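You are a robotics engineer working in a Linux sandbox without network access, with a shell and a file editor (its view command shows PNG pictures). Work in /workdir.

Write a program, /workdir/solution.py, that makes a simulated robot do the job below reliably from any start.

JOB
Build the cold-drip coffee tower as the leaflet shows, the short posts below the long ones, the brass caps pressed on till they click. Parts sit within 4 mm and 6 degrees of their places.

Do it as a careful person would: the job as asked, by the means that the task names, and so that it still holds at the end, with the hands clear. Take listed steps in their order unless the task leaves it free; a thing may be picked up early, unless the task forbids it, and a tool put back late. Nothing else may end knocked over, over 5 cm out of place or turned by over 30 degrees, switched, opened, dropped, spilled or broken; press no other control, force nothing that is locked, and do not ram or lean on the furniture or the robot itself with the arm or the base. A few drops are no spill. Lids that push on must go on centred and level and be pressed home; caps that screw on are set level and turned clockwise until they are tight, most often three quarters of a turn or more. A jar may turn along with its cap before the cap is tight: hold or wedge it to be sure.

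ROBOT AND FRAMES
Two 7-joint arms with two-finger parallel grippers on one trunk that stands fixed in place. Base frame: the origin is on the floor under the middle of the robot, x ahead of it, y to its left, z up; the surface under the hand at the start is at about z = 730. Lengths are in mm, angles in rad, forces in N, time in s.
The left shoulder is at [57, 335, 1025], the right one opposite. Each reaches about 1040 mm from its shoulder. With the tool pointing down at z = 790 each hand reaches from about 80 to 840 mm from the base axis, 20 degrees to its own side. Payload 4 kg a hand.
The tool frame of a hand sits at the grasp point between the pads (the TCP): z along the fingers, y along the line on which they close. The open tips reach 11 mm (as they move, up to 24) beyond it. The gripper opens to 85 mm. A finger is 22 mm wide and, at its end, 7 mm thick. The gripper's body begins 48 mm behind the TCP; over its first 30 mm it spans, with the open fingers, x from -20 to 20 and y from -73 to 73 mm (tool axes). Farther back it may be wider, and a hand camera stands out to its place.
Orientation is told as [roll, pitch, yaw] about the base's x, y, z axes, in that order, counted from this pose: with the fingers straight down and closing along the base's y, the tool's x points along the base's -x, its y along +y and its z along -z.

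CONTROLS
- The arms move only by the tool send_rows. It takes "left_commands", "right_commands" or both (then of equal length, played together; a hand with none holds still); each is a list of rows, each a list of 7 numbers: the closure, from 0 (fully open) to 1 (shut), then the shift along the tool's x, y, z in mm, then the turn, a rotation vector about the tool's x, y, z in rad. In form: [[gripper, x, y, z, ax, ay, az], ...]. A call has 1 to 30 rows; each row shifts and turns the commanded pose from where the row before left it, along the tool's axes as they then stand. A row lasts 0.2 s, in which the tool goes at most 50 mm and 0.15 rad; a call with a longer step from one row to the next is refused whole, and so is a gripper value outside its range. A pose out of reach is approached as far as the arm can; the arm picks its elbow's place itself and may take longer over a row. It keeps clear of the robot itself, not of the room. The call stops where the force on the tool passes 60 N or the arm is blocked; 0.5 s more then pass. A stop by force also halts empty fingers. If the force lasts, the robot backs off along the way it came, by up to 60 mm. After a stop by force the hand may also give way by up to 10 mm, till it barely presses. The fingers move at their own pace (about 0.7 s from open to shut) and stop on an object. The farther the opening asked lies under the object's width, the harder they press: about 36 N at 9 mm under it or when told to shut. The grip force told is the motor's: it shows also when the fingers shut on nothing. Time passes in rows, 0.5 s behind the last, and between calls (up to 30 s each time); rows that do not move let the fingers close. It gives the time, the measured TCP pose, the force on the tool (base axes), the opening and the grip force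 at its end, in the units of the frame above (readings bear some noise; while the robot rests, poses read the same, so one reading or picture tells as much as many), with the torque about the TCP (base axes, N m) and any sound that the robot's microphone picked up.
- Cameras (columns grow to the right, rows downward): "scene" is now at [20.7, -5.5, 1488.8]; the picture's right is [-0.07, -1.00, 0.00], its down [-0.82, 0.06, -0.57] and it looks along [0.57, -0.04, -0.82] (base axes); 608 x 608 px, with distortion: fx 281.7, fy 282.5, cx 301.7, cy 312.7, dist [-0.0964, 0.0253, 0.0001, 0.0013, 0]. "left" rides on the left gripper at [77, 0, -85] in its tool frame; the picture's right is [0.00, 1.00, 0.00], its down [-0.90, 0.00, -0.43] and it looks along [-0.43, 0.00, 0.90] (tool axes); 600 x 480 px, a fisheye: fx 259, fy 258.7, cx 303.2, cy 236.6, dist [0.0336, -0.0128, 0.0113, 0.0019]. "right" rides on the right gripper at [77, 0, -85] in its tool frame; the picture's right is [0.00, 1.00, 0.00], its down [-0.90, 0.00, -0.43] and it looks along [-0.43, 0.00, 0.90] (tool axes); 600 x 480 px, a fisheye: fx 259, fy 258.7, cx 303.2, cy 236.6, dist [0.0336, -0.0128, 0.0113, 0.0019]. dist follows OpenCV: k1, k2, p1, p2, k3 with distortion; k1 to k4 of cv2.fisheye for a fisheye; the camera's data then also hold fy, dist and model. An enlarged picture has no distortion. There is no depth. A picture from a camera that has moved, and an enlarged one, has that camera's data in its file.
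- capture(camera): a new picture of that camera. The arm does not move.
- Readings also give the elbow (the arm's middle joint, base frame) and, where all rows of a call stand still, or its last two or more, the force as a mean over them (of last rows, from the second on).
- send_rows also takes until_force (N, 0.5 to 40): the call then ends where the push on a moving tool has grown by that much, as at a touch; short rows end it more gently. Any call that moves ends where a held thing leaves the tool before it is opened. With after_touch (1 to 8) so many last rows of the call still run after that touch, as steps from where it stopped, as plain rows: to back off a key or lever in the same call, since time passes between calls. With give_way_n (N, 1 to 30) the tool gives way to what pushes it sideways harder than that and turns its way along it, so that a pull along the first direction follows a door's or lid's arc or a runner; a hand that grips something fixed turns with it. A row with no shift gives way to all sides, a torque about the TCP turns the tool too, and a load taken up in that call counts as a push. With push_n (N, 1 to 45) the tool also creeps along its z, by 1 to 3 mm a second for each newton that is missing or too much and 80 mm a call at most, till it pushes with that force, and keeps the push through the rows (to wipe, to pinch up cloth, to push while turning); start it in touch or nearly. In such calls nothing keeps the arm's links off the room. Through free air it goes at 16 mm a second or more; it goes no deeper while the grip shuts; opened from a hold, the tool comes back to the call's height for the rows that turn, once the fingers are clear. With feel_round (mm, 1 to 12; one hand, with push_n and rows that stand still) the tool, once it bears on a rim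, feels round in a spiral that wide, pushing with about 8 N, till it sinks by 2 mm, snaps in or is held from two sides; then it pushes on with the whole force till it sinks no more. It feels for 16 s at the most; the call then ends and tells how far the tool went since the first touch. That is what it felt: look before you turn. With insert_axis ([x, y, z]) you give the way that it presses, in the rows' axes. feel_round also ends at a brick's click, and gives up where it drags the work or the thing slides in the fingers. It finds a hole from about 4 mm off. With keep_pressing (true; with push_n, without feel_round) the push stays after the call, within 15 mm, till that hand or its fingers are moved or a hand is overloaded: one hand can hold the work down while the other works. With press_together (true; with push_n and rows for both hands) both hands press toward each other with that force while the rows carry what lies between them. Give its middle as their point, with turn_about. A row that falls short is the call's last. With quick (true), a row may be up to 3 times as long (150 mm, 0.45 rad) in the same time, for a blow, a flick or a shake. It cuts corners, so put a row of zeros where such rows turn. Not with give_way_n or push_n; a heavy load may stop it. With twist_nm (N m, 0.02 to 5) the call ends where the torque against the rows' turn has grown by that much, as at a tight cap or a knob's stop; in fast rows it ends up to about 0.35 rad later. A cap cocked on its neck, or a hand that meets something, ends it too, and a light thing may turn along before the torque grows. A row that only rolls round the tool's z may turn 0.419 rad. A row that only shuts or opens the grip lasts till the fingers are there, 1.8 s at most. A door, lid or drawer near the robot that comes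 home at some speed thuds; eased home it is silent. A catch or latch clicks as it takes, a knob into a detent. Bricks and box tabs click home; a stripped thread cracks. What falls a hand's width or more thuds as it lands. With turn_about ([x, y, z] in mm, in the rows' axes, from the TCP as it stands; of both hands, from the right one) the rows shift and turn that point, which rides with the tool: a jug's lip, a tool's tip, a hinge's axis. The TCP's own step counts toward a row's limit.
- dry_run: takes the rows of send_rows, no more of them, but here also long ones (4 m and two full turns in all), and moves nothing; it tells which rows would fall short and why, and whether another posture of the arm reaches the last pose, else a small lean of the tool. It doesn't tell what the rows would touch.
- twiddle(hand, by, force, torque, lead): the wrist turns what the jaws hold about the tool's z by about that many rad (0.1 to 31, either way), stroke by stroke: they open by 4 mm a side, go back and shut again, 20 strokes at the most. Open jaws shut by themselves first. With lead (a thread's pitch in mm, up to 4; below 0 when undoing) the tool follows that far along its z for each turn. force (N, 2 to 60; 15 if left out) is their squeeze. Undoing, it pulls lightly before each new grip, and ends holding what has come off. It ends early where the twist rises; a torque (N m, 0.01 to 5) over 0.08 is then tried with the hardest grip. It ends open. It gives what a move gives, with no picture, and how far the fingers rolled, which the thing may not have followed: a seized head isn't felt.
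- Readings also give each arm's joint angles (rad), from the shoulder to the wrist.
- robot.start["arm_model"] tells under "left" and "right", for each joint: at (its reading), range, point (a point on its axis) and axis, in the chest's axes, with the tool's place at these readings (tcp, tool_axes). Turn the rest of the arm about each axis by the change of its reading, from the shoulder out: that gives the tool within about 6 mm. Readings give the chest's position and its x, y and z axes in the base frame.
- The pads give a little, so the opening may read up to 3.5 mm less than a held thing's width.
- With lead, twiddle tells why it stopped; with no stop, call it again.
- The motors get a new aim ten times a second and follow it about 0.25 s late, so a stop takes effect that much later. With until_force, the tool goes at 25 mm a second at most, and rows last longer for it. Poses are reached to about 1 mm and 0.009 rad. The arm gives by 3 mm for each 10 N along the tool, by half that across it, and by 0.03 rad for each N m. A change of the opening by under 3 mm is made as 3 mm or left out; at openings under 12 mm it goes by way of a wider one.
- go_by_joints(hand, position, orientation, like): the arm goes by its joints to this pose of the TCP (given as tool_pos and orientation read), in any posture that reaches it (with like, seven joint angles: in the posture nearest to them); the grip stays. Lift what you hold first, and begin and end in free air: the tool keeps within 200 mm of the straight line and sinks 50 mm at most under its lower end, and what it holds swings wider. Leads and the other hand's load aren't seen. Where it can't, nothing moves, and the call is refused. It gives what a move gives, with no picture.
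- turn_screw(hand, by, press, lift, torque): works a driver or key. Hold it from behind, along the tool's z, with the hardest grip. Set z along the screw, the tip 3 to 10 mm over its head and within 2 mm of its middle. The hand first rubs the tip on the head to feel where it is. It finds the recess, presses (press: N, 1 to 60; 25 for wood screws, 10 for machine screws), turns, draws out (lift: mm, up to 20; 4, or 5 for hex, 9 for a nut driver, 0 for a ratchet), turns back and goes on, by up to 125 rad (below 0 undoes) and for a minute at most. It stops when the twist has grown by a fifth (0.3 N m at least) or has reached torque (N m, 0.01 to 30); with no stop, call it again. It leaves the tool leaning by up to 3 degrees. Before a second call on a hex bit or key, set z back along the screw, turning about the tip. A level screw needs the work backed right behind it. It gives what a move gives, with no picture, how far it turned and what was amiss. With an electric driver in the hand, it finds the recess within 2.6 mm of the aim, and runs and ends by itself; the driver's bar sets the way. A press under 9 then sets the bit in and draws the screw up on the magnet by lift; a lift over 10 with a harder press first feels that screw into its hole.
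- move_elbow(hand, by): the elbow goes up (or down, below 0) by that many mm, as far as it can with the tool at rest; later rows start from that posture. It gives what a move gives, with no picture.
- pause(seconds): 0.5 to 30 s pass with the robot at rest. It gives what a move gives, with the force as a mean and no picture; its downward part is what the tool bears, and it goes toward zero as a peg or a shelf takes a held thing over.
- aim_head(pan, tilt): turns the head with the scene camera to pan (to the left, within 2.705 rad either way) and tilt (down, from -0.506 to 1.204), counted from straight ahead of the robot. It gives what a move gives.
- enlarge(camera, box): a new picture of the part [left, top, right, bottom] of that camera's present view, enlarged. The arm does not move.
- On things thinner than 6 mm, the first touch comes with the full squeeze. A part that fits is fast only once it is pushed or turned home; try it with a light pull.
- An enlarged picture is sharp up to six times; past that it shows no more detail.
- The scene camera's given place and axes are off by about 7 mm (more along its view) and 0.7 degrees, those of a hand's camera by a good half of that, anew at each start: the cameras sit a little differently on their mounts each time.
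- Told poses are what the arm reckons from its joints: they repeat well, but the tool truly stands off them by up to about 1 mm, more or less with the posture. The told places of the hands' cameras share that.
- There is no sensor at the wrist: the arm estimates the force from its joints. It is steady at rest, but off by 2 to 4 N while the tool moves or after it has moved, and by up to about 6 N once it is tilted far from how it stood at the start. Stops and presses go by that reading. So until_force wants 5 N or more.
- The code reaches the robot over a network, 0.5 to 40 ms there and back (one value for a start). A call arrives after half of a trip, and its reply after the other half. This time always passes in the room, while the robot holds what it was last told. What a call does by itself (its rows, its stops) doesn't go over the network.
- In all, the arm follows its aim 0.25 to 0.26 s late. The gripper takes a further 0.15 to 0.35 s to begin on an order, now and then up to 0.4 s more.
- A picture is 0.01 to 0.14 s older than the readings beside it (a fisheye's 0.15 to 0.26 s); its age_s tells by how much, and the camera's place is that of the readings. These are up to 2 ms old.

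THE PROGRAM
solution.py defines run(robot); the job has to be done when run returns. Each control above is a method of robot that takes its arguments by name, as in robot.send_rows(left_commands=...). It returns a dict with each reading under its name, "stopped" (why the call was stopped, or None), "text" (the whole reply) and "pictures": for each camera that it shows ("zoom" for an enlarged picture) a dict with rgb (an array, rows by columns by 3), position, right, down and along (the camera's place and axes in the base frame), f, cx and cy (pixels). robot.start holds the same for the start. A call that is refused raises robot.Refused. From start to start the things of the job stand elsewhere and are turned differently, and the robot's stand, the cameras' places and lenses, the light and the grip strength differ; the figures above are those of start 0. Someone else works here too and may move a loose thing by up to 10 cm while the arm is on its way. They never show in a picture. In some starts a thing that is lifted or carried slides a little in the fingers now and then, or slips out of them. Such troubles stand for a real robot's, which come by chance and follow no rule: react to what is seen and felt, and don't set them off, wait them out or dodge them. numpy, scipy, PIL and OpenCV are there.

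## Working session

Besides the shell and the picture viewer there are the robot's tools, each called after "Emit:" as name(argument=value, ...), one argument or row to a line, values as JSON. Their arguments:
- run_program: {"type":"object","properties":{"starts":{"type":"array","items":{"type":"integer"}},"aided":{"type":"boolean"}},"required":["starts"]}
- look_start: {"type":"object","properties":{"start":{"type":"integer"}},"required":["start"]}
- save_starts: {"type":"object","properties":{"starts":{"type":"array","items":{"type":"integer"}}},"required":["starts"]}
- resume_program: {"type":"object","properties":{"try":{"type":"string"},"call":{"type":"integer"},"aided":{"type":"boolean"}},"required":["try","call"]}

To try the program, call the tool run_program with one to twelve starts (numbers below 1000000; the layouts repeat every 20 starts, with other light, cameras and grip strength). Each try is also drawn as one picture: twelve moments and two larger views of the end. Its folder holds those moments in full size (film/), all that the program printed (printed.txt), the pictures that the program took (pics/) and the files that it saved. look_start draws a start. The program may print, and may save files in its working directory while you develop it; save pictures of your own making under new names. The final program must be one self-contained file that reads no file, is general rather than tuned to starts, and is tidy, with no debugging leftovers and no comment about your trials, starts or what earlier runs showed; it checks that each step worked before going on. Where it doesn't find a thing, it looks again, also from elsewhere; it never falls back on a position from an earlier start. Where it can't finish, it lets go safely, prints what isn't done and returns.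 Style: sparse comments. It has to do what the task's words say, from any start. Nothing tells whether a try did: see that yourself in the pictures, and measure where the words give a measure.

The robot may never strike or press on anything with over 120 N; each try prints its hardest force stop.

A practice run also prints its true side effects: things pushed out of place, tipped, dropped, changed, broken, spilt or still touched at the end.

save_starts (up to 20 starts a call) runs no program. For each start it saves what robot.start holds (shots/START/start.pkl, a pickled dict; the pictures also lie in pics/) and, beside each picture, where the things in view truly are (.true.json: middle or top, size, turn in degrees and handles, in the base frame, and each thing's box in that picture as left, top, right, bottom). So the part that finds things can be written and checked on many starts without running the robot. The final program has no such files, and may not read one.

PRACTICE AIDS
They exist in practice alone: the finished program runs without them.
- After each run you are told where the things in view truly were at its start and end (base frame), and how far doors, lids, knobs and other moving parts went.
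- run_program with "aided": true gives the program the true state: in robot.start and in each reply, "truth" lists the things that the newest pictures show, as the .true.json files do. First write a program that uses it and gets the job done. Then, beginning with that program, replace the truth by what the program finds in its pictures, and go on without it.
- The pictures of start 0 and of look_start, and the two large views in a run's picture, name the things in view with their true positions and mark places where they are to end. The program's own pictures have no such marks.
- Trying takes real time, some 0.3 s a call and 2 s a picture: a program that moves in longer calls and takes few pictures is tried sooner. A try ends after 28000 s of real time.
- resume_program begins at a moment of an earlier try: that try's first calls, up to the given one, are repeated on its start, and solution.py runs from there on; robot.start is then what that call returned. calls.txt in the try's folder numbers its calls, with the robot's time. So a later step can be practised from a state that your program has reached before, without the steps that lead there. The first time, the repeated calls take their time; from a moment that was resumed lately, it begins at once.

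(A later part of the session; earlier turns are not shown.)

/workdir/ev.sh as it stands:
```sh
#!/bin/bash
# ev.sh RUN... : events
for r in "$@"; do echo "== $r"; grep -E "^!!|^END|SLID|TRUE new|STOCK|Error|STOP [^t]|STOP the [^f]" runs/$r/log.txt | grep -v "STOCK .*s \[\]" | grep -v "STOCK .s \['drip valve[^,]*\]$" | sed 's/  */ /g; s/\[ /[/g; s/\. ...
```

Emit:
run_program(
  starts=[73,74,75,76,77,78,79,80,88,94,97,101],
  aided=true,
)

```text
start 73: the program ran to its end; ended at 1062 s after 506 calls; force stops 0; side effects: none; picture: runs/028_start73/film.png
truly, at the start (base frame, mm): tower base middle [651.0, -3.0, 749.0], turned -92.0 degrees; glass carafe middle [466.0, -149.0, 773.0], turned 106.0 degrees; short post middle [484.0, 282.0, 808.0], turned -91.0 degrees; short post middle [484.0, 222.0, 808.0], turned -91.0 degrees; short post middle [483.0, 162.0, 808.0], turned -91.0 degrees; round shelf middle [684.0, 220.0, 736.0], turned -80.0 degrees; long post middle [544.0, 281.0, 828.0], turned -91.0 degrees; long post middle [544.0, 221.0, 828.0], turned -91.0 degrees; long post middle [543.0, 161.0, 828.0], turned -91.0 degrees; round shelf middle [681.0, -212.0, 736.0], turned -88.0 degrees; glass cylinder middle [541.0, -253.0, 775.0], turned 63.0 degrees; coffee filter middle [507.0, -43.0, 772.0], turned 154.0 degrees; drip valve middle [530.0, -372.0, 754.0], turned 14.0 degrees; water flask middle [781.0, -411.0, 811.0], turned -112.0 degrees; flask stopper middle [431.0, -391.0, 745.0], turned 19.0 degrees; brass cap middle [702.0, 439.0, 739.0], turned 74.0 degrees
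truly, at the end (base frame, mm): tower base middle [651.0, -3.0, 749.0], turned -92.0 degrees; glass carafe middle [651.0, -3.0, 793.0], turned 77.0 degrees; short post middle [617.0, -57.0, 814.0], turned -151.0 degrees; short post middle [621.0, 54.0, 814.0], turned -155.0 degrees; short post middle [715.0, -6.0, 814.0], turned -125.0 degrees; round shelf middle [652.0, -3.0, 856.0], turned 28.0 degrees; long post middle [617.0, -57.0, 946.0], turned -106.0 degrees; long post middle [622.0, 54.0, 946.0], turned -151.0 degrees; long post middle [715.0, -6.0, 946.0], turned -33.0 degrees; round shelf middle [651.0, -3.0, 1008.0], turned -92.0 degrees; glass cylinder middle [652.0, -3.0, 895.0], turned 152.0 degrees; coffee filter middle [652.0, -4.0, 909.0], turned 138.0 degrees; drip valve middle [651.0, -3.0, 1006.0], turned 134.0 degrees; water flask middle [651.0, -3.0, 1073.0], turned -9.0 degrees; flask stopper middle [651.0, -3.0, 1135.0], turned 163.0 degrees; brass cap middle [715.0, -6.0, 1028.0], turned 87.0 degrees
The tower is built.

start 74: the program ran to its end; ended at 964 s after 490 calls; force stops 0; side effects: none; picture: runs/028_start74/film.png
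truly, at the start (base frame, mm): tower base middle [640.0, 5.0, 749.0], turned -90.0 degrees; glass carafe middle [562.0, -236.0, 773.0], turned 66.0 degrees; short post middle [505.0, 280.0, 808.0], turned -90.0 degrees; short post middle [505.0, 220.0, 808.0], turned -90.0 degrees; short post middle [505.0, 160.0, 808.0], turned -90.0 degrees; round shelf middle [695.0, 243.0, 736.0], turned -86.0 degrees; long post middle [565.0, 280.0, 828.0], turned -90.0 degrees; long post middle [565.0, 220.0, 828.0], turned -90.0 degrees; long post middle [565.0, 160.0, 828.0], turned -90.0 degrees; round shelf middle [722.0, -186.0, 736.0], turned -179.0 degrees; glass cylinder middle [450.0, -7.0, 775.0], turned 37.0 degrees; coffee filter middle [463.0, -173.0, 772.0], turned -32.0 degrees; drip valve middle [639.0, -367.0, 760.0], turned -117.0 degrees; water flask middle [705.0, -400.0, 811.0], turned -117.0 degrees; flask stopper middle [506.0, -382.0, 745.0], turned -80.0 degrees; brass cap middle [549.0, 338.0, 739.0], turned 101.0 degrees
truly, at the end (base frame, mm): tower base middle [640.0, 5.0, 749.0], turned -90.0 degrees; glass carafe middle [640.0, 5.0, 793.0], turned 39.0 degrees; short post middle [608.0, 60.0, 814.0], turned -88.0 degrees; short post middle [608.0, -51.0, 814.0], turned 135.0 degrees; short post middle [704.0, 5.0, 814.0], turned -133.0 degrees; round shelf middle [641.0, 5.0, 1008.0], turned -90.0 degrees; long post middle [608.0, 60.0, 946.0], turned -107.0 degrees; long post middle [609.0, -51.0, 946.0], turned -150.0 degrees; long post middle [704.0, 5.0, 946.0], turned -132.0 degrees; round shelf middle [640.0, 4.0, 856.0], turned 150.0 degrees; glass cylinder middle [640.0, 4.0, 895.0], turned 24.0 degrees; coffee filter middle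 [640.0, 4.0, 909.0], turned -46.0 degrees; drip valve middle [640.0, 5.0, 1006.0], turned -15.0 degrees; water flask middle [640.0, 4.0, 1073.0], turned -24.0 degrees; flask stopper middle [640.0, 5.0, 1135.0], turned 82.0 degrees; brass cap middle [609.0, -51.0, 1028.0], turned 142.0 degrees
Trouble: the brass cap is not where it was.
The tower is built.

start 75: the program ran to its end; ended at 1369 s after 685 calls; force stops 0; side effects: none; picture: runs/028_start75/film.png
truly, at the start (base frame, mm): tower base middle [687.0, 10.0, 749.0], turned -91.0 degrees; glass carafe middle [522.0, -34.0, 773.0], turned -116.0 degrees; short post middle [541.0, 289.0, 808.0], turned -91.0 degrees; short post middle [540.0, 230.0, 808.0], turned -91.0 degrees; short post middle [538.0, 170.0, 808.0], turned -91.0 degrees; round shelf middle [781.0, 222.0, 736.0], turned -78.0 degrees; long post middle [601.0, 288.0, 828.0], turned -91.0 degrees; long post middle [600.0, 228.0, 828.0], turned -91.0 degrees; long post middle [598.0, 168.0, 828.0], turned -91.0 degrees; round shelf middle [720.0, -205.0, 736.0], turned -115.0 degrees; glass cylinder middle [524.0, -136.0, 775.0], turned 54.0 degrees; coffee filter middle [548.0, -241.0, 772.0], turned 117.0 degrees; drip valve middle [735.0, -441.0, 754.0], turned 178.0 degrees; water flask middle [737.0, -365.0, 811.0], turned -90.0 degrees; flask stopper middle [543.0, -339.0, 745.0], turned 124.0 degrees; brass cap middle [511.0, 403.0, 739.0], turned -56.0 degrees
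truly, at the end (base frame, mm): tower base middle [687.0, 10.0, 749.0], turned -91.0 degrees; glass carafe middle [687.0, 11.0, 793.0], turned -135.0 degrees; short post middle [654.0, -45.0, 814.0], turned -140.0 degrees; short post middle [657.0, 66.0, 814.0], turned -155.0 degrees; short post middle [751.0, 8.0, 814.0], turned -125.0 degrees; round shelf middle [687.0, 9.0, 856.0], turned -91.0 degrees; long post middle [654.0, -45.0, 946.0], turned -95.0 degrees; long post middle [657.0, 66.0, 946.0], turned -125.0 degrees; long post middle [751.0, 8.0, 946.0], turned -155.0 degrees; round shelf middle [687.0, 10.0, 1008.0], turned -91.0 degrees; glass cylinder middle [687.0, 10.0, 895.0], turned 22.0 degrees; coffee filter middle [686.0, 10.0, 909.0], turned 99.0 degrees; drip valve middle [686.0, 10.0, 1006.0], turned -46.0 degrees; water flask middle [686.0, 9.0, 1073.0], turned -15.0 degrees; flask stopper middle [686.0, 9.0, 1135.0], turned -88.0 degrees; brass cap middle [654.0, -45.0, 1028.0], turned -16.0 degrees
Trouble: the round shelf stuck on the way to its seat.
Trouble: the brass cap slipped out of the fingers.
The tower is built.

start 76: the program ran to its end; ended at 1481 s after 698 calls; force stops 0; side effects: none; picture: runs/028_start76/film.png
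truly, at the start (base frame, mm): tower base middle [598.0, 12.0, 749.0], turned -90.0 degrees; glass carafe middle [484.0, -143.0, 773.0], turned 153.0 degrees; short post middle [455.0, 280.0, 808.0], turned -90.0 degrees; short post middle [455.0, 220.0, 808.0], turned -90.0 degrees; short post middle [455.0, 160.0, 808.0], turned -90.0 degrees; round shelf middle [639.0, 274.0, 736.0], turned -89.0 degrees; long post middle [515.0, 280.0, 828.0], turned -90.0 degrees; long post middle [515.0, 220.0, 828.0], turned -90.0 degrees; long post middle [515.0, 160.0, 828.0], turned -90.0 degrees; round shelf middle [811.0, -202.0, 736.0], turned -110.0 degrees; glass cylinder middle [534.0, -261.0, 775.0], turned 44.0 degrees; coffee filter middle [436.0, -326.0, 772.0], turned 37.0 degrees; drip valve middle [583.0, -390.0, 760.0], turned -73.0 degrees; water flask middle [654.0, -368.0, 811.0], turned -73.0 degrees; flask stopper middle [422.0, -411.0, 745.0], turned 137.0 degrees; brass cap middle [488.0, 394.0, 739.0], turned -4.0 degrees
truly, at the end (base frame, mm): tower base middle [598.0, 12.0, 749.0], turned -90.0 degrees; glass carafe middle [599.0, 11.0, 793.0], turned 156.0 degrees; short post middle [566.0, 67.0, 814.0], turned -107.0 degrees; short post middle [566.0, -44.0, 814.0], turned 123.0 degrees; short post middle [662.0, 12.0, 814.0], turned -147.0 degrees; round shelf middle [598.0, 12.0, 1008.0], turned 30.0 degrees; long post middle [566.0, 67.0, 946.0], turned -107.0 degrees; long post middle [566.0, -44.0, 946.0], turned -133.0 degrees; long post middle [662.0, 12.0, 946.0], turned -75.0 degrees; round shelf middle [598.0, 12.0, 856.0], turned -90.0 degrees; glass cylinder middle [599.0, 12.0, 895.0], turned 150.0 degrees; coffee filter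 middle [600.0, 13.0, 909.0], turned 111.0 degrees; drip valve middle [583.0, -390.0, 760.0], turned -73.0 degrees; water flask middle [654.0, -368.0, 811.0], turned -73.0 degrees; flask stopper middle [422.0, -411.0, 745.0], turned 137.0 degrees; brass cap middle [662.0, 12.0, 1028.0], turned -163.0 degrees
Trouble: the brass cap slipped out of the fingers.
Trouble: the brass cap slipped out of the fingers.
Trouble: no hand can take the brass cap there.
Trouble: no hand can take the brass cap there.
Trouble: no hand can take the brass cap there.
Trouble: no hand can take the brass cap there.
Trouble: no hand can take the brass cap there.
Trouble: no hand can take the brass cap there.
Trouble: no hand can take the brass cap there.
Trouble: no hand can take the brass cap there.
Trouble: no hand can take the brass cap there.
Stopped: 10 attempts at a step failed. Not in place: brass cap, drip valve, water flask, flask stopper

start 77: the program ran to its end; ended at 1275 s after 592 calls; force stops 0; side effects: none; picture: runs/028_start77/film.png
truly, at the start (base frame, mm): tower base middle [623.0, -33.0, 749.0], turned -90.0 degrees; glass carafe middle [455.0, -139.0, 773.0], turned -75.0 degrees; short post middle [436.0, 257.0, 808.0], turned -92.0 degrees; short post middle [434.0, 197.0, 808.0], turned -92.0 degrees; short post middle [431.0, 137.0, 808.0], turned -92.0 degrees; round shelf middle [628.0, 167.0, 736.0], turned -88.0 degrees; long post middle [496.0, 255.0, 828.0], turned -92.0 degrees; long post middle [493.0, 195.0, 828.0], turned -92.0 degrees; long post middle [491.0, 135.0, 828.0], turned -92.0 degrees; round shelf middle [627.0, -237.0, 736.0], turned 172.0 degrees; glass cylinder middle [479.0, -281.0, 775.0], turned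 -111.0 degrees; coffee filter middle [470.0, -31.0, 772.0], turned 83.0 degrees; drip valve middle [462.0, -405.0, 760.0], turned -88.0 degrees; water flask middle [536.0, -402.0, 811.0], turned -88.0 degrees; flask stopper middle [404.0, -329.0, 745.0], turned 90.0 degrees; brass cap middle [464.0, 374.0, 739.0], turned 152.0 degrees
truly, at the end (base frame, mm): tower base middle [623.0, -33.0, 749.0], turned -90.0 degrees; glass carafe middle [622.0, -32.0, 793.0], turned -89.0 degrees; short post middle [687.0, -33.0, 814.0], turned -57.0 degrees; short post middle [591.0, 23.0, 814.0], turned -91.0 degrees; short post middle [591.0, -88.0, 814.0], turned 150.0 degrees; round shelf middle [624.0, -32.0, 856.0], turned 30.0 degrees; long post middle [687.0, -33.0, 946.0], turned -58.0 degrees; long post middle [591.0, 23.0, 946.0], turned -90.0 degrees; long post middle [591.0, -88.0, 946.0], turned -90.0 degrees; round shelf middle [623.0, -32.0, 1008.0], turned 150.0 degrees; glass cylinder middle [623.0, -31.0, 895.0], turned -80.0 degrees; coffee filter middle [624.0, -31.0, 909.0], turned 66.0 degrees; drip valve middle [623.0, -32.0, 1006.0], turned 14.0 degrees; water flask middle [623.0, -31.0, 1073.0], turned 29.0 degrees; flask stopper middle [623.0, -31.0, 1135.0], turned -168.0 degrees; brass cap middle [591.0, -88.0, 1028.0], turned -153.0 degrees
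Trouble: the glass carafe slipped out of the fingers.
Trouble: the glass cylinder is not where it was.
Trouble: the brass cap slipped out of the fingers.
The tower is built.

start 78: the program ran to its end; ended at 1072 s after 492 calls; force stops 0; side effects: none; picture: runs/028_start78/film.png
truly, at the start (base frame, mm): tower base middle [581.0, -92.0, 749.0], turned -93.0 degrees; glass carafe middle [419.0, -162.0, 773.0], turned -132.0 degrees; short post middle [387.0, 175.0, 808.0], turned -88.0 degrees; short post middle [389.0, 115.0, 808.0], turned -88.0 degrees; short post middle [392.0, 55.0, 808.0], turned -88.0 degrees; round shelf middle [623.0, 127.0, 736.0], turned -80.0 degrees; long post middle [447.0, 178.0, 828.0], turned -88.0 degrees; long post middle [449.0, 118.0, 828.0], turned -88.0 degrees; long post middle [452.0, 58.0, 828.0], turned -88.0 degrees; round shelf middle [498.0, -322.0, 736.0], turned -177.0 degrees; glass cylinder middle [344.0, -309.0, 775.0], turned -162.0 degrees; coffee filter middle [363.0, -412.0, 772.0], turned 167.0 degrees; drip valve middle [483.0, -493.0, 754.0], turned -51.0 degrees; water flask middle [643.0, -475.0, 811.0], turned -88.0 degrees; flask stopper middle [342.0, -495.0, 745.0], turned 103.0 degrees; brass cap middle [373.0, -58.0, 739.0], turned -49.0 degrees
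truly, at the end (base frame, mm): tower base middle [582.0, -92.0, 749.0], turned -93.0 degrees; glass carafe middle [582.0, -93.0, 793.0], turned -138.0 degrees; short post middle [547.0, -146.0, 814.0], turned 129.0 degrees; short post middle [553.0, -35.0, 814.0], turned -166.0 degrees; short post middle [646.0, -96.0, 814.0], turned -155.0 degrees; round shelf middle [582.0, -93.0, 856.0], turned -93.0 degrees; long post middle [547.0, -146.0, 946.0], turned -79.0 degrees; long post middle [553.0, -35.0, 946.0], turned -77.0 degrees; long post middle [646.0, -96.0, 946.0], turned -62.0 degrees; round shelf middle [582.0, -92.0, 1008.0], turned 147.0 degrees; glass cylinder middle [582.0, -93.0, 895.0], turned 148.0 degrees; coffee filter middle [581.0, -93.0, 909.0], turned -109.0 degrees; drip valve middle [582.0, -92.0, 1006.0], turned 153.0 degrees; water flask middle [582.0, -93.0, 1073.0], turned 30.0 degrees; flask stopper middle [581.0, -92.0, 1135.0], turned -138.0 degrees; brass cap middle [547.0, -145.0, 1028.0], turned -109.0 degrees
The tower is built.

start 79: the program ran to its end; ended at 1019 s after 491 calls; force stops 0; side effects: none; picture: runs/028_start79/film.png
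truly, at the start (base frame, mm): tower base middle [622.0, 15.0, 749.0], turned -96.0 degrees; glass carafe middle [459.0, -73.0, 773.0], turned -13.0 degrees; short post middle [413.0, 306.0, 808.0], turned -87.0 degrees; short post middle [416.0, 246.0, 808.0], turned -87.0 degrees; short post middle [418.0, 186.0, 808.0], turned -87.0 degrees; round shelf middle [650.0, 287.0, 736.0], turned 111.0 degrees; long post middle [473.0, 308.0, 828.0], turned -87.0 degrees; long post middle [475.0, 248.0, 828.0], turned -87.0 degrees; long post middle [478.0, 189.0, 828.0], turned -87.0 degrees; round shelf middle [742.0, -204.0, 736.0], turned -163.0 degrees; glass cylinder middle [578.0, -194.0, 775.0], turned -103.0 degrees; coffee filter middle [430.0, -229.0, 772.0], turned 126.0 degrees; drip valve middle [582.0, -379.0, 760.0], turned -91.0 degrees; water flask middle [656.0, -380.0, 811.0], turned -91.0 degrees; flask stopper middle [428.0, -329.0, 745.0], turned -90.0 degrees; brass cap middle [416.0, 432.0, 739.0], turned -136.0 degrees
truly, at the end (base frame, mm): tower base middle [622.0, 15.0, 749.0], turned -96.0 degrees; glass carafe middle [623.0, 15.0, 793.0], turned -46.0 degrees; short post middle [585.0, -37.0, 814.0], turned -140.0 degrees; short post middle [596.0, 73.0, 814.0], turned -174.0 degrees; short post middle [686.0, 8.0, 814.0], turned -141.0 degrees; round shelf middle [622.0, 15.0, 1008.0], turned 24.0 degrees; long post middle [585.0, -37.0, 946.0], turned -83.0 degrees; long post middle [596.0, 73.0, 946.0], turned -141.0 degrees; long post middle [685.0, 8.0, 946.0], turned -65.0 degrees; round shelf middle [622.0, 14.0, 856.0], turned -96.0 degrees; glass cylinder middle [622.0, 14.0, 895.0], turned -79.0 degrees; coffee filter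 middle [621.0, 14.0, 909.0], turned 105.0 degrees; drip valve middle [622.0, 15.0, 1006.0], turned 11.0 degrees; water flask middle [622.0, 15.0, 1073.0], turned 11.0 degrees; flask stopper middle [622.0, 15.0, 1135.0], turned 54.0 degrees; brass cap middle [585.0, -37.0, 1028.0], turned 142.0 degrees
The tower is built.

start 80: the program ran to its end; ended at 1113 s after 537 calls; force stops 0; side effects: none; picture: runs/028_start80/film.png
truly, at the start (base frame, mm): tower base middle [640.0, -45.0, 749.0], turned -90.0 degrees; glass carafe middle [494.0, -209.0, 773.0], turned -103.0 degrees; short post middle [478.0, 220.0, 808.0], turned -84.0 degrees; short post middle [484.0, 160.0, 808.0], turned -84.0 degrees; short post middle [491.0, 100.0, 808.0], turned -84.0 degrees; round shelf middle [705.0, 170.0, 736.0], turned -75.0 degrees; long post middle [537.0, 226.0, 828.0], turned -84.0 degrees; long post middle [544.0, 166.0, 828.0], turned -84.0 degrees; long post middle [551.0, 107.0, 828.0], turned -84.0 degrees; round shelf middle [678.0, -253.0, 736.0], turned -112.0 degrees; glass cylinder middle [480.0, -60.0, 775.0], turned 80.0 degrees; coffee filter middle [631.0, -492.0, 772.0], turned -9.0 degrees; drip valve middle [506.0, -307.0, 754.0], turned -166.0 degrees; water flask middle [687.0, -415.0, 811.0], turned -90.0 degrees; flask stopper middle [507.0, -396.0, 745.0], turned 8.0 degrees; brass cap middle [704.0, 313.0, 739.0], turned 169.0 degrees
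truly, at the end (base frame, mm): tower base middle [640.0, -46.0, 749.0], turned -90.0 degrees; glass carafe middle [640.0, -46.0, 793.0], turned -131.0 degrees; short post middle [608.0, -101.0, 814.0], turned 151.0 degrees; short post middle [609.0, 10.0, 814.0], turned -147.0 degrees; short post middle [704.0, -46.0, 814.0], turned -135.0 degrees; round shelf middle [640.0, -46.0, 856.0], turned -90.0 degrees; long post middle [608.0, -101.0, 946.0], turned -102.0 degrees; long post middle [609.0, 10.0, 946.0], turned -87.0 degrees; long post middle [705.0, -46.0, 946.0], turned -31.0 degrees; round shelf middle [640.0, -45.0, 1008.0], turned -90.0 degrees; glass cylinder middle [640.0, -46.0, 895.0], turned 67.0 degrees; coffee filter middle [640.0, -46.0, 909.0], turned 95.0 degrees; drip valve middle [640.0, -46.0, 1006.0], turned 120.0 degrees; water flask middle [640.0, -47.0, 1073.0], turned 16.0 degrees; flask stopper middle [640.0, -47.0, 1135.0], turned 169.0 degrees; brass cap middle [704.0, -46.0, 1028.0], turned 74.0 degrees
Trouble: the round shelf is not where it was.
The tower is built.

start 88: the program ran to its end; ended at 1116 s after 529 calls; force stops 0; side effects: none; picture: runs/028_start88/film.png
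truly, at the start (base frame, mm): tower base middle [490.0, 5.0, 749.0], turned -90.0 degrees; glass carafe middle [316.0, 73.0, 773.0], turned 29.0 degrees; short post middle [355.0, 280.0, 808.0], turned -90.0 degrees; short post middle [355.0, 220.0, 808.0], turned -90.0 degrees; short post middle [355.0, 160.0, 808.0], turned -90.0 degrees; round shelf middle [555.0, 220.0, 736.0], turned -75.0 degrees; long post middle [415.0, 280.0, 828.0], turned -90.0 degrees; long post middle [415.0, 220.0, 828.0], turned -90.0 degrees; long post middle [415.0, 160.0, 828.0], turned -90.0 degrees; round shelf middle [551.0, -201.0, 736.0], turned -93.0 degrees; glass cylinder middle [339.0, -230.0, 775.0], turned -161.0 degrees; coffee filter middle [406.0, -144.0, 772.0], turned 128.0 degrees; drip valve middle [546.0, -410.0, 760.0], turned -69.0 degrees; water flask middle [615.0, -384.0, 811.0], turned -69.0 degrees; flask stopper middle [405.0, -375.0, 745.0], turned -142.0 degrees; brass cap middle [512.0, 390.0, 739.0], turned -168.0 degrees
truly, at the end (base frame, mm): tower base middle [490.0, 4.0, 749.0], turned -90.0 degrees; glass carafe middle [490.0, 4.0, 793.0], turned 72.0 degrees; short post middle [458.0, -51.0, 814.0], turned 122.0 degrees; short post middle [458.0, 60.0, 814.0], turned -163.0 degrees; short post middle [554.0, 4.0, 814.0], turned -118.0 degrees; round shelf middle [490.0, 5.0, 856.0], turned -90.0 degrees; long post middle [458.0, -51.0, 946.0], turned -108.0 degrees; long post middle [458.0, 60.0, 946.0], turned -166.0 degrees; long post middle [554.0, 4.0, 946.0], turned -90.0 degrees; round shelf middle [490.0, 5.0, 1008.0], turned -90.0 degrees; glass cylinder middle [490.0, 4.0, 895.0], turned 154.0 degrees; coffee filter middle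 [490.0, 3.0, 909.0], turned 130.0 degrees; drip valve middle [490.0, 5.0, 1006.0], turned 7.0 degrees; water flask middle [490.0, 4.0, 1073.0], turned 68.0 degrees; flask stopper middle [490.0, 3.0, 1135.0], turned 42.0 degrees; brass cap middle [458.0, 61.0, 1028.0], turned 91.0 degrees
Trouble: the flask stopper is not where it was.
The tower is built.

start 94: the program ran to its end; ended at 1128 s after 535 calls; force stops 0; side effects: none; picture: runs/028_start94/film.png
truly, at the start (base frame, mm): tower base middle [640.0, 5.0, 749.0], turned -90.0 degrees; glass carafe middle [562.0, -236.0, 773.0], turned 66.0 degrees; short post middle [505.0, 280.0, 808.0], turned -90.0 degrees; short post middle [505.0, 220.0, 808.0], turned -90.0 degrees; short post middle [505.0, 160.0, 808.0], turned -90.0 degrees; round shelf middle [695.0, 243.0, 736.0], turned -86.0 degrees; long post middle [565.0, 280.0, 828.0], turned -90.0 degrees; long post middle [565.0, 220.0, 828.0], turned -90.0 degrees; long post middle [565.0, 160.0, 828.0], turned -90.0 degrees; round shelf middle [722.0, -186.0, 736.0], turned -179.0 degrees; glass cylinder middle [450.0, -7.0, 775.0], turned 37.0 degrees; coffee filter middle [463.0, -173.0, 772.0], turned -32.0 degrees; drip valve middle [639.0, -367.0, 760.0], turned -117.0 degrees; water flask middle [705.0, -400.0, 811.0], turned -117.0 degrees; flask stopper middle [506.0, -382.0, 745.0], turned -80.0 degrees; brass cap middle [549.0, 338.0, 739.0], turned 101.0 degrees
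truly, at the end (base frame, mm): tower base middle [641.0, 5.0, 749.0], turned -90.0 degrees; glass carafe middle [641.0, 4.0, 793.0], turned -143.0 degrees; short post middle [609.0, -51.0, 814.0], turned -150.0 degrees; short post middle [609.0, 60.0, 814.0], turned -150.0 degrees; short post middle [705.0, 4.0, 814.0], turned -133.0 degrees; round shelf middle [641.0, 5.0, 1008.0], turned -90.0 degrees; long post middle [609.0, -51.0, 946.0], turned -107.0 degrees; long post middle [609.0, 60.0, 946.0], turned -152.0 degrees; long post middle [705.0, 5.0, 946.0], turned -47.0 degrees; round shelf middle [641.0, 5.0, 856.0], turned 150.0 degrees; glass cylinder middle [641.0, 5.0, 895.0], turned 22.0 degrees; coffee filter middle [642.0, 4.0, 909.0], turned -43.0 degrees; drip valve middle [641.0, 4.0, 1006.0], turned -15.0 degrees; water flask middle [642.0, 4.0, 1073.0], turned -49.0 degrees; flask stopper middle [643.0, 5.0, 1135.0], turned 81.0 degrees; brass cap middle [609.0, 61.0, 1028.0], turned 76.0 degrees
Trouble: the fingers did not close on the drip valve.
Trouble: the water flask is not where it was.
The tower is built.

start 97: the program ran to its end; ended at 1088 s after 512 calls; force stops 0; side effects: none; picture: runs/028_start97/film.png
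truly, at the start (base frame, mm): tower base middle [623.0, -32.0, 749.0], turned -90.0 degrees; glass carafe middle [455.0, -139.0, 773.0], turned -75.0 degrees; short post middle [436.0, 257.0, 808.0], turned -92.0 degrees; short post middle [433.0, 197.0, 808.0], turned -92.0 degrees; short post middle [431.0, 138.0, 808.0], turned -92.0 degrees; round shelf middle [628.0, 167.0, 736.0], turned -88.0 degrees; long post middle [495.0, 255.0, 828.0], turned -92.0 degrees; long post middle [493.0, 195.0, 828.0], turned -92.0 degrees; long post middle [491.0, 135.0, 828.0], turned -92.0 degrees; round shelf middle [627.0, -237.0, 736.0], turned 172.0 degrees; glass cylinder middle [479.0, -280.0, 775.0], turned -111.0 degrees; coffee filter middle [470.0, -31.0, 772.0], turned 83.0 degrees; drip valve middle [462.0, -404.0, 760.0], turned -88.0 degrees; water flask middle [536.0, -402.0, 811.0], turned -88.0 degrees; flask stopper middle [404.0, -329.0, 745.0], turned 90.0 degrees; brass cap middle [464.0, 374.0, 739.0], turned 152.0 degrees
truly, at the end (base frame, mm): tower base middle [623.0, -32.0, 749.0], turned -90.0 degrees; glass carafe middle [623.0, -32.0, 793.0], turned -88.0 degrees; short post middle [687.0, -32.0, 814.0], turned -58.0 degrees; short post middle [591.0, 23.0, 814.0], turned -107.0 degrees; short post middle [591.0, -88.0, 814.0], turned 150.0 degrees; round shelf middle [623.0, -32.0, 856.0], turned 30.0 degrees; long post middle [687.0, -32.0, 946.0], turned -62.0 degrees; long post middle [591.0, 23.0, 946.0], turned -90.0 degrees; long post middle [591.0, -88.0, 946.0], turned -105.0 degrees; round shelf middle [622.0, -32.0, 1008.0], turned 150.0 degrees; glass cylinder middle [622.0, -32.0, 895.0], turned -23.0 degrees; coffee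 filter middle [622.0, -31.0, 909.0], turned 71.0 degrees; drip valve middle [623.0, -32.0, 1006.0], turned -14.0 degrees; water flask middle [623.0, -32.0, 1073.0], turned 32.0 degrees; flask stopper middle [623.0, -31.0, 1135.0], turned -133.0 degrees; brass cap middle [591.0, -88.0, 1028.0], turned 139.0 degrees
The tower is built.

start 101: the program ran to its end; ended at 1044 s after 494 calls; force stops 0; side effects: none; picture: runs/028_start101/film.png
truly, at the start (base frame, mm): tower base middle [581.0, -34.0, 749.0], turned -92.0 degrees; glass carafe middle [429.0, -225.0, 773.0], turned -48.0 degrees; short post middle [428.0, 241.0, 808.0], turned -85.0 degrees; short post middle [434.0, 181.0, 808.0], turned -85.0 degrees; short post middle [439.0, 121.0, 808.0], turned -85.0 degrees; round shelf middle [636.0, 167.0, 736.0], turned 2.0 degrees; long post middle [488.0, 246.0, 828.0], turned -85.0 degrees; long post middle [493.0, 186.0, 828.0], turned -85.0 degrees; long post middle [499.0, 126.0, 828.0], turned -85.0 degrees; round shelf middle [628.0, -243.0, 736.0], turned -103.0 degrees; glass cylinder middle [421.0, -54.0, 775.0], turned 85.0 degrees; coffee filter middle [474.0, -346.0, 772.0], turned 160.0 degrees; drip valve middle [541.0, -418.0, 754.0], turned -1.0 degrees; water flask middle [717.0, -417.0, 811.0], turned -91.0 degrees; flask stopper middle [429.0, -470.0, 745.0], turned 30.0 degrees; brass cap middle [489.0, 324.0, 739.0], turned -94.0 degrees
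truly, at the end (base frame, mm): tower base middle [581.0, -34.0, 749.0], turned -91.0 degrees; glass carafe middle [580.0, -34.0, 793.0], turned -96.0 degrees; short post middle [547.0, -89.0, 814.0], turned 133.0 degrees; short post middle [550.0, 22.0, 814.0], turned -169.0 degrees; short post middle [645.0, -36.0, 814.0], turned -134.0 degrees; round shelf middle [581.0, -35.0, 856.0], turned 29.0 degrees; long post middle [547.0, -90.0, 946.0], turned -109.0 degrees; long post middle [550.0, 22.0, 946.0], turned -79.0 degrees; long post middle [645.0, -36.0, 946.0], turned -64.0 degrees; round shelf middle [580.0, -34.0, 1008.0], turned 149.0 degrees; glass cylinder middle [581.0, -34.0, 895.0], turned 86.0 degrees; coffee filter middle [580.0, -33.0, 909.0], turned -144.0 degrees; drip valve middle [581.0, -34.0, 1006.0], turned 135.0 degrees; water flask middle [581.0, -34.0, 1073.0], turned 10.0 degrees; flask stopper middle [582.0, -34.0, 1135.0], turned 164.0 degrees; brass cap middle [644.0, -36.0, 1028.0], turned 89.0 degrees
The tower is built.
```

```bash
cd /workdir && wc -l src/*.py && ./ev.sh 028_start76
```

```text
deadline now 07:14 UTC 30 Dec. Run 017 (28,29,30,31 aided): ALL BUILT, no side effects
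Run 018: drop injection (trace drop) 32,33,34,36
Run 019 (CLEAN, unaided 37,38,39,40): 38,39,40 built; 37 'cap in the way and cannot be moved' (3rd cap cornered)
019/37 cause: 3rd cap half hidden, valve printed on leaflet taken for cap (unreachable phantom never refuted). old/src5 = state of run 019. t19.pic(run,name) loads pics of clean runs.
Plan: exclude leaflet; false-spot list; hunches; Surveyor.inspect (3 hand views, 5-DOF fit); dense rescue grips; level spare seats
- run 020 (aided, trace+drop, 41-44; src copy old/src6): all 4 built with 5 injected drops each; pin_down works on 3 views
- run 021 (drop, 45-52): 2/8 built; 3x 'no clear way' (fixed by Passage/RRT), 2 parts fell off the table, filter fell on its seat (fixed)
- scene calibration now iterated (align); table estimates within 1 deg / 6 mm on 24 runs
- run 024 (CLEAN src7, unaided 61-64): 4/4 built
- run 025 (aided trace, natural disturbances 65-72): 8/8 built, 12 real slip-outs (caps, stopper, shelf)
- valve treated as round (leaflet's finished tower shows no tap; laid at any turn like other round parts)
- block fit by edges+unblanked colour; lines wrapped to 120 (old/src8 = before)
   113 src/1_geometry.py
   243 src/2_arm.py
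    85 src/3_seeing.py
   478 src/4_shapes.py
   327 src/5_finding.py
   210 src/6_robot.py
   240 src/7_planning.py
   182 src/8_surveying.py
   342 src/9_building.py
  2220 total
== 028_start76
 TRUE new place #77 glass carafe [598 11 793] tilt 0 from nearest 193
 TRUE new place #103 short post [662 12 814] tilt 0 from nearest 255
 TRUE new place #127 short post [566 -44 814] tilt 0 from nearest 111
 TRUE new place #152 short post [565 67 814] tilt 0 from nearest 111
 TRUE new place #177 round shelf [598 12 856] tilt 0 from nearest 291
 TRUE new place #201 glass cylinder [599 12 895] tilt 0 from nearest 305
 TRUE new place #225 coffee filter [600 13 909] tilt 0 from nearest 401
 TRUE new place #250 long post [662 12 946] tilt 0 from nearest 240
 TRUE new place #274 long post [566 -44 946] tilt 0 from nearest 111
 TRUE new place #297 long post [566 67 946] tilt 0 from nearest 111
 TRUE new place #321 round shelf [598 12 1008] tilt 0 from nearest 152
 #332 t703 l rows8 [-20.5 -0 -56.4] at [478.7 397 807.2] F [0 0 -2] gap 0.0 g34 STOP the held thing left the tool; the commanded pose is now the measu
!! call 334 Trouble: the brass cap slipped out of the fingers.
 TRUE new place #339 brass cap [537 389 739] tilt 90 from nearest 49
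 STOCK 3s ['drip valve [590 -394 760]', 'brass cap [532 388 739] lying']
 SLID 375 brass cap [661.3 4 1049.5] moved [-0 -1.9 -2.4] rot [-0 0.2 0 ] 0.69 0.65 0.94 0.94 ERR [1.4 2 -2.2] tilt 1/0
 TRUE new place #395 brass cap [662 12 1028] tilt 0 from nearest 491
 #433 t912 l rows8 [15.5 0 -58 ] at [470.4 110.8 805.4] F [1 2 -2] gap 0.0 g34 STOP the held thing left the tool; the commanded pose is now the measur
!! call 435 Trouble: the brass cap slipped out of the fingers.
 STOCK 4s ['drip valve [590 -394 760]', 'brass cap [477 53 739] lying']
!! call 464 Trouble: no hand can take the brass cap there.
!! call 493 Trouble: no hand can take the brass cap there.
!! call 522 Trouble: no hand can take the brass cap there.
!! call 551 Trouble: no hand can take the brass cap there.
!! call 580 Trouble: no hand can take the brass cap there.
!! call 609 Trouble: no hand can take the brass cap there.
!! call 638 Trouble: no hand can take the brass cap there.
!! call 667 Trouble: no hand can take the brass cap there.
!! call 696 Trouble: no hand can take the brass cap there.
!! call 696 Stopped: 10 attempts at a step failed Not in place: brass cap, drip valve, water flask, flask stopper
END real 2724 clock 1481.1 
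```

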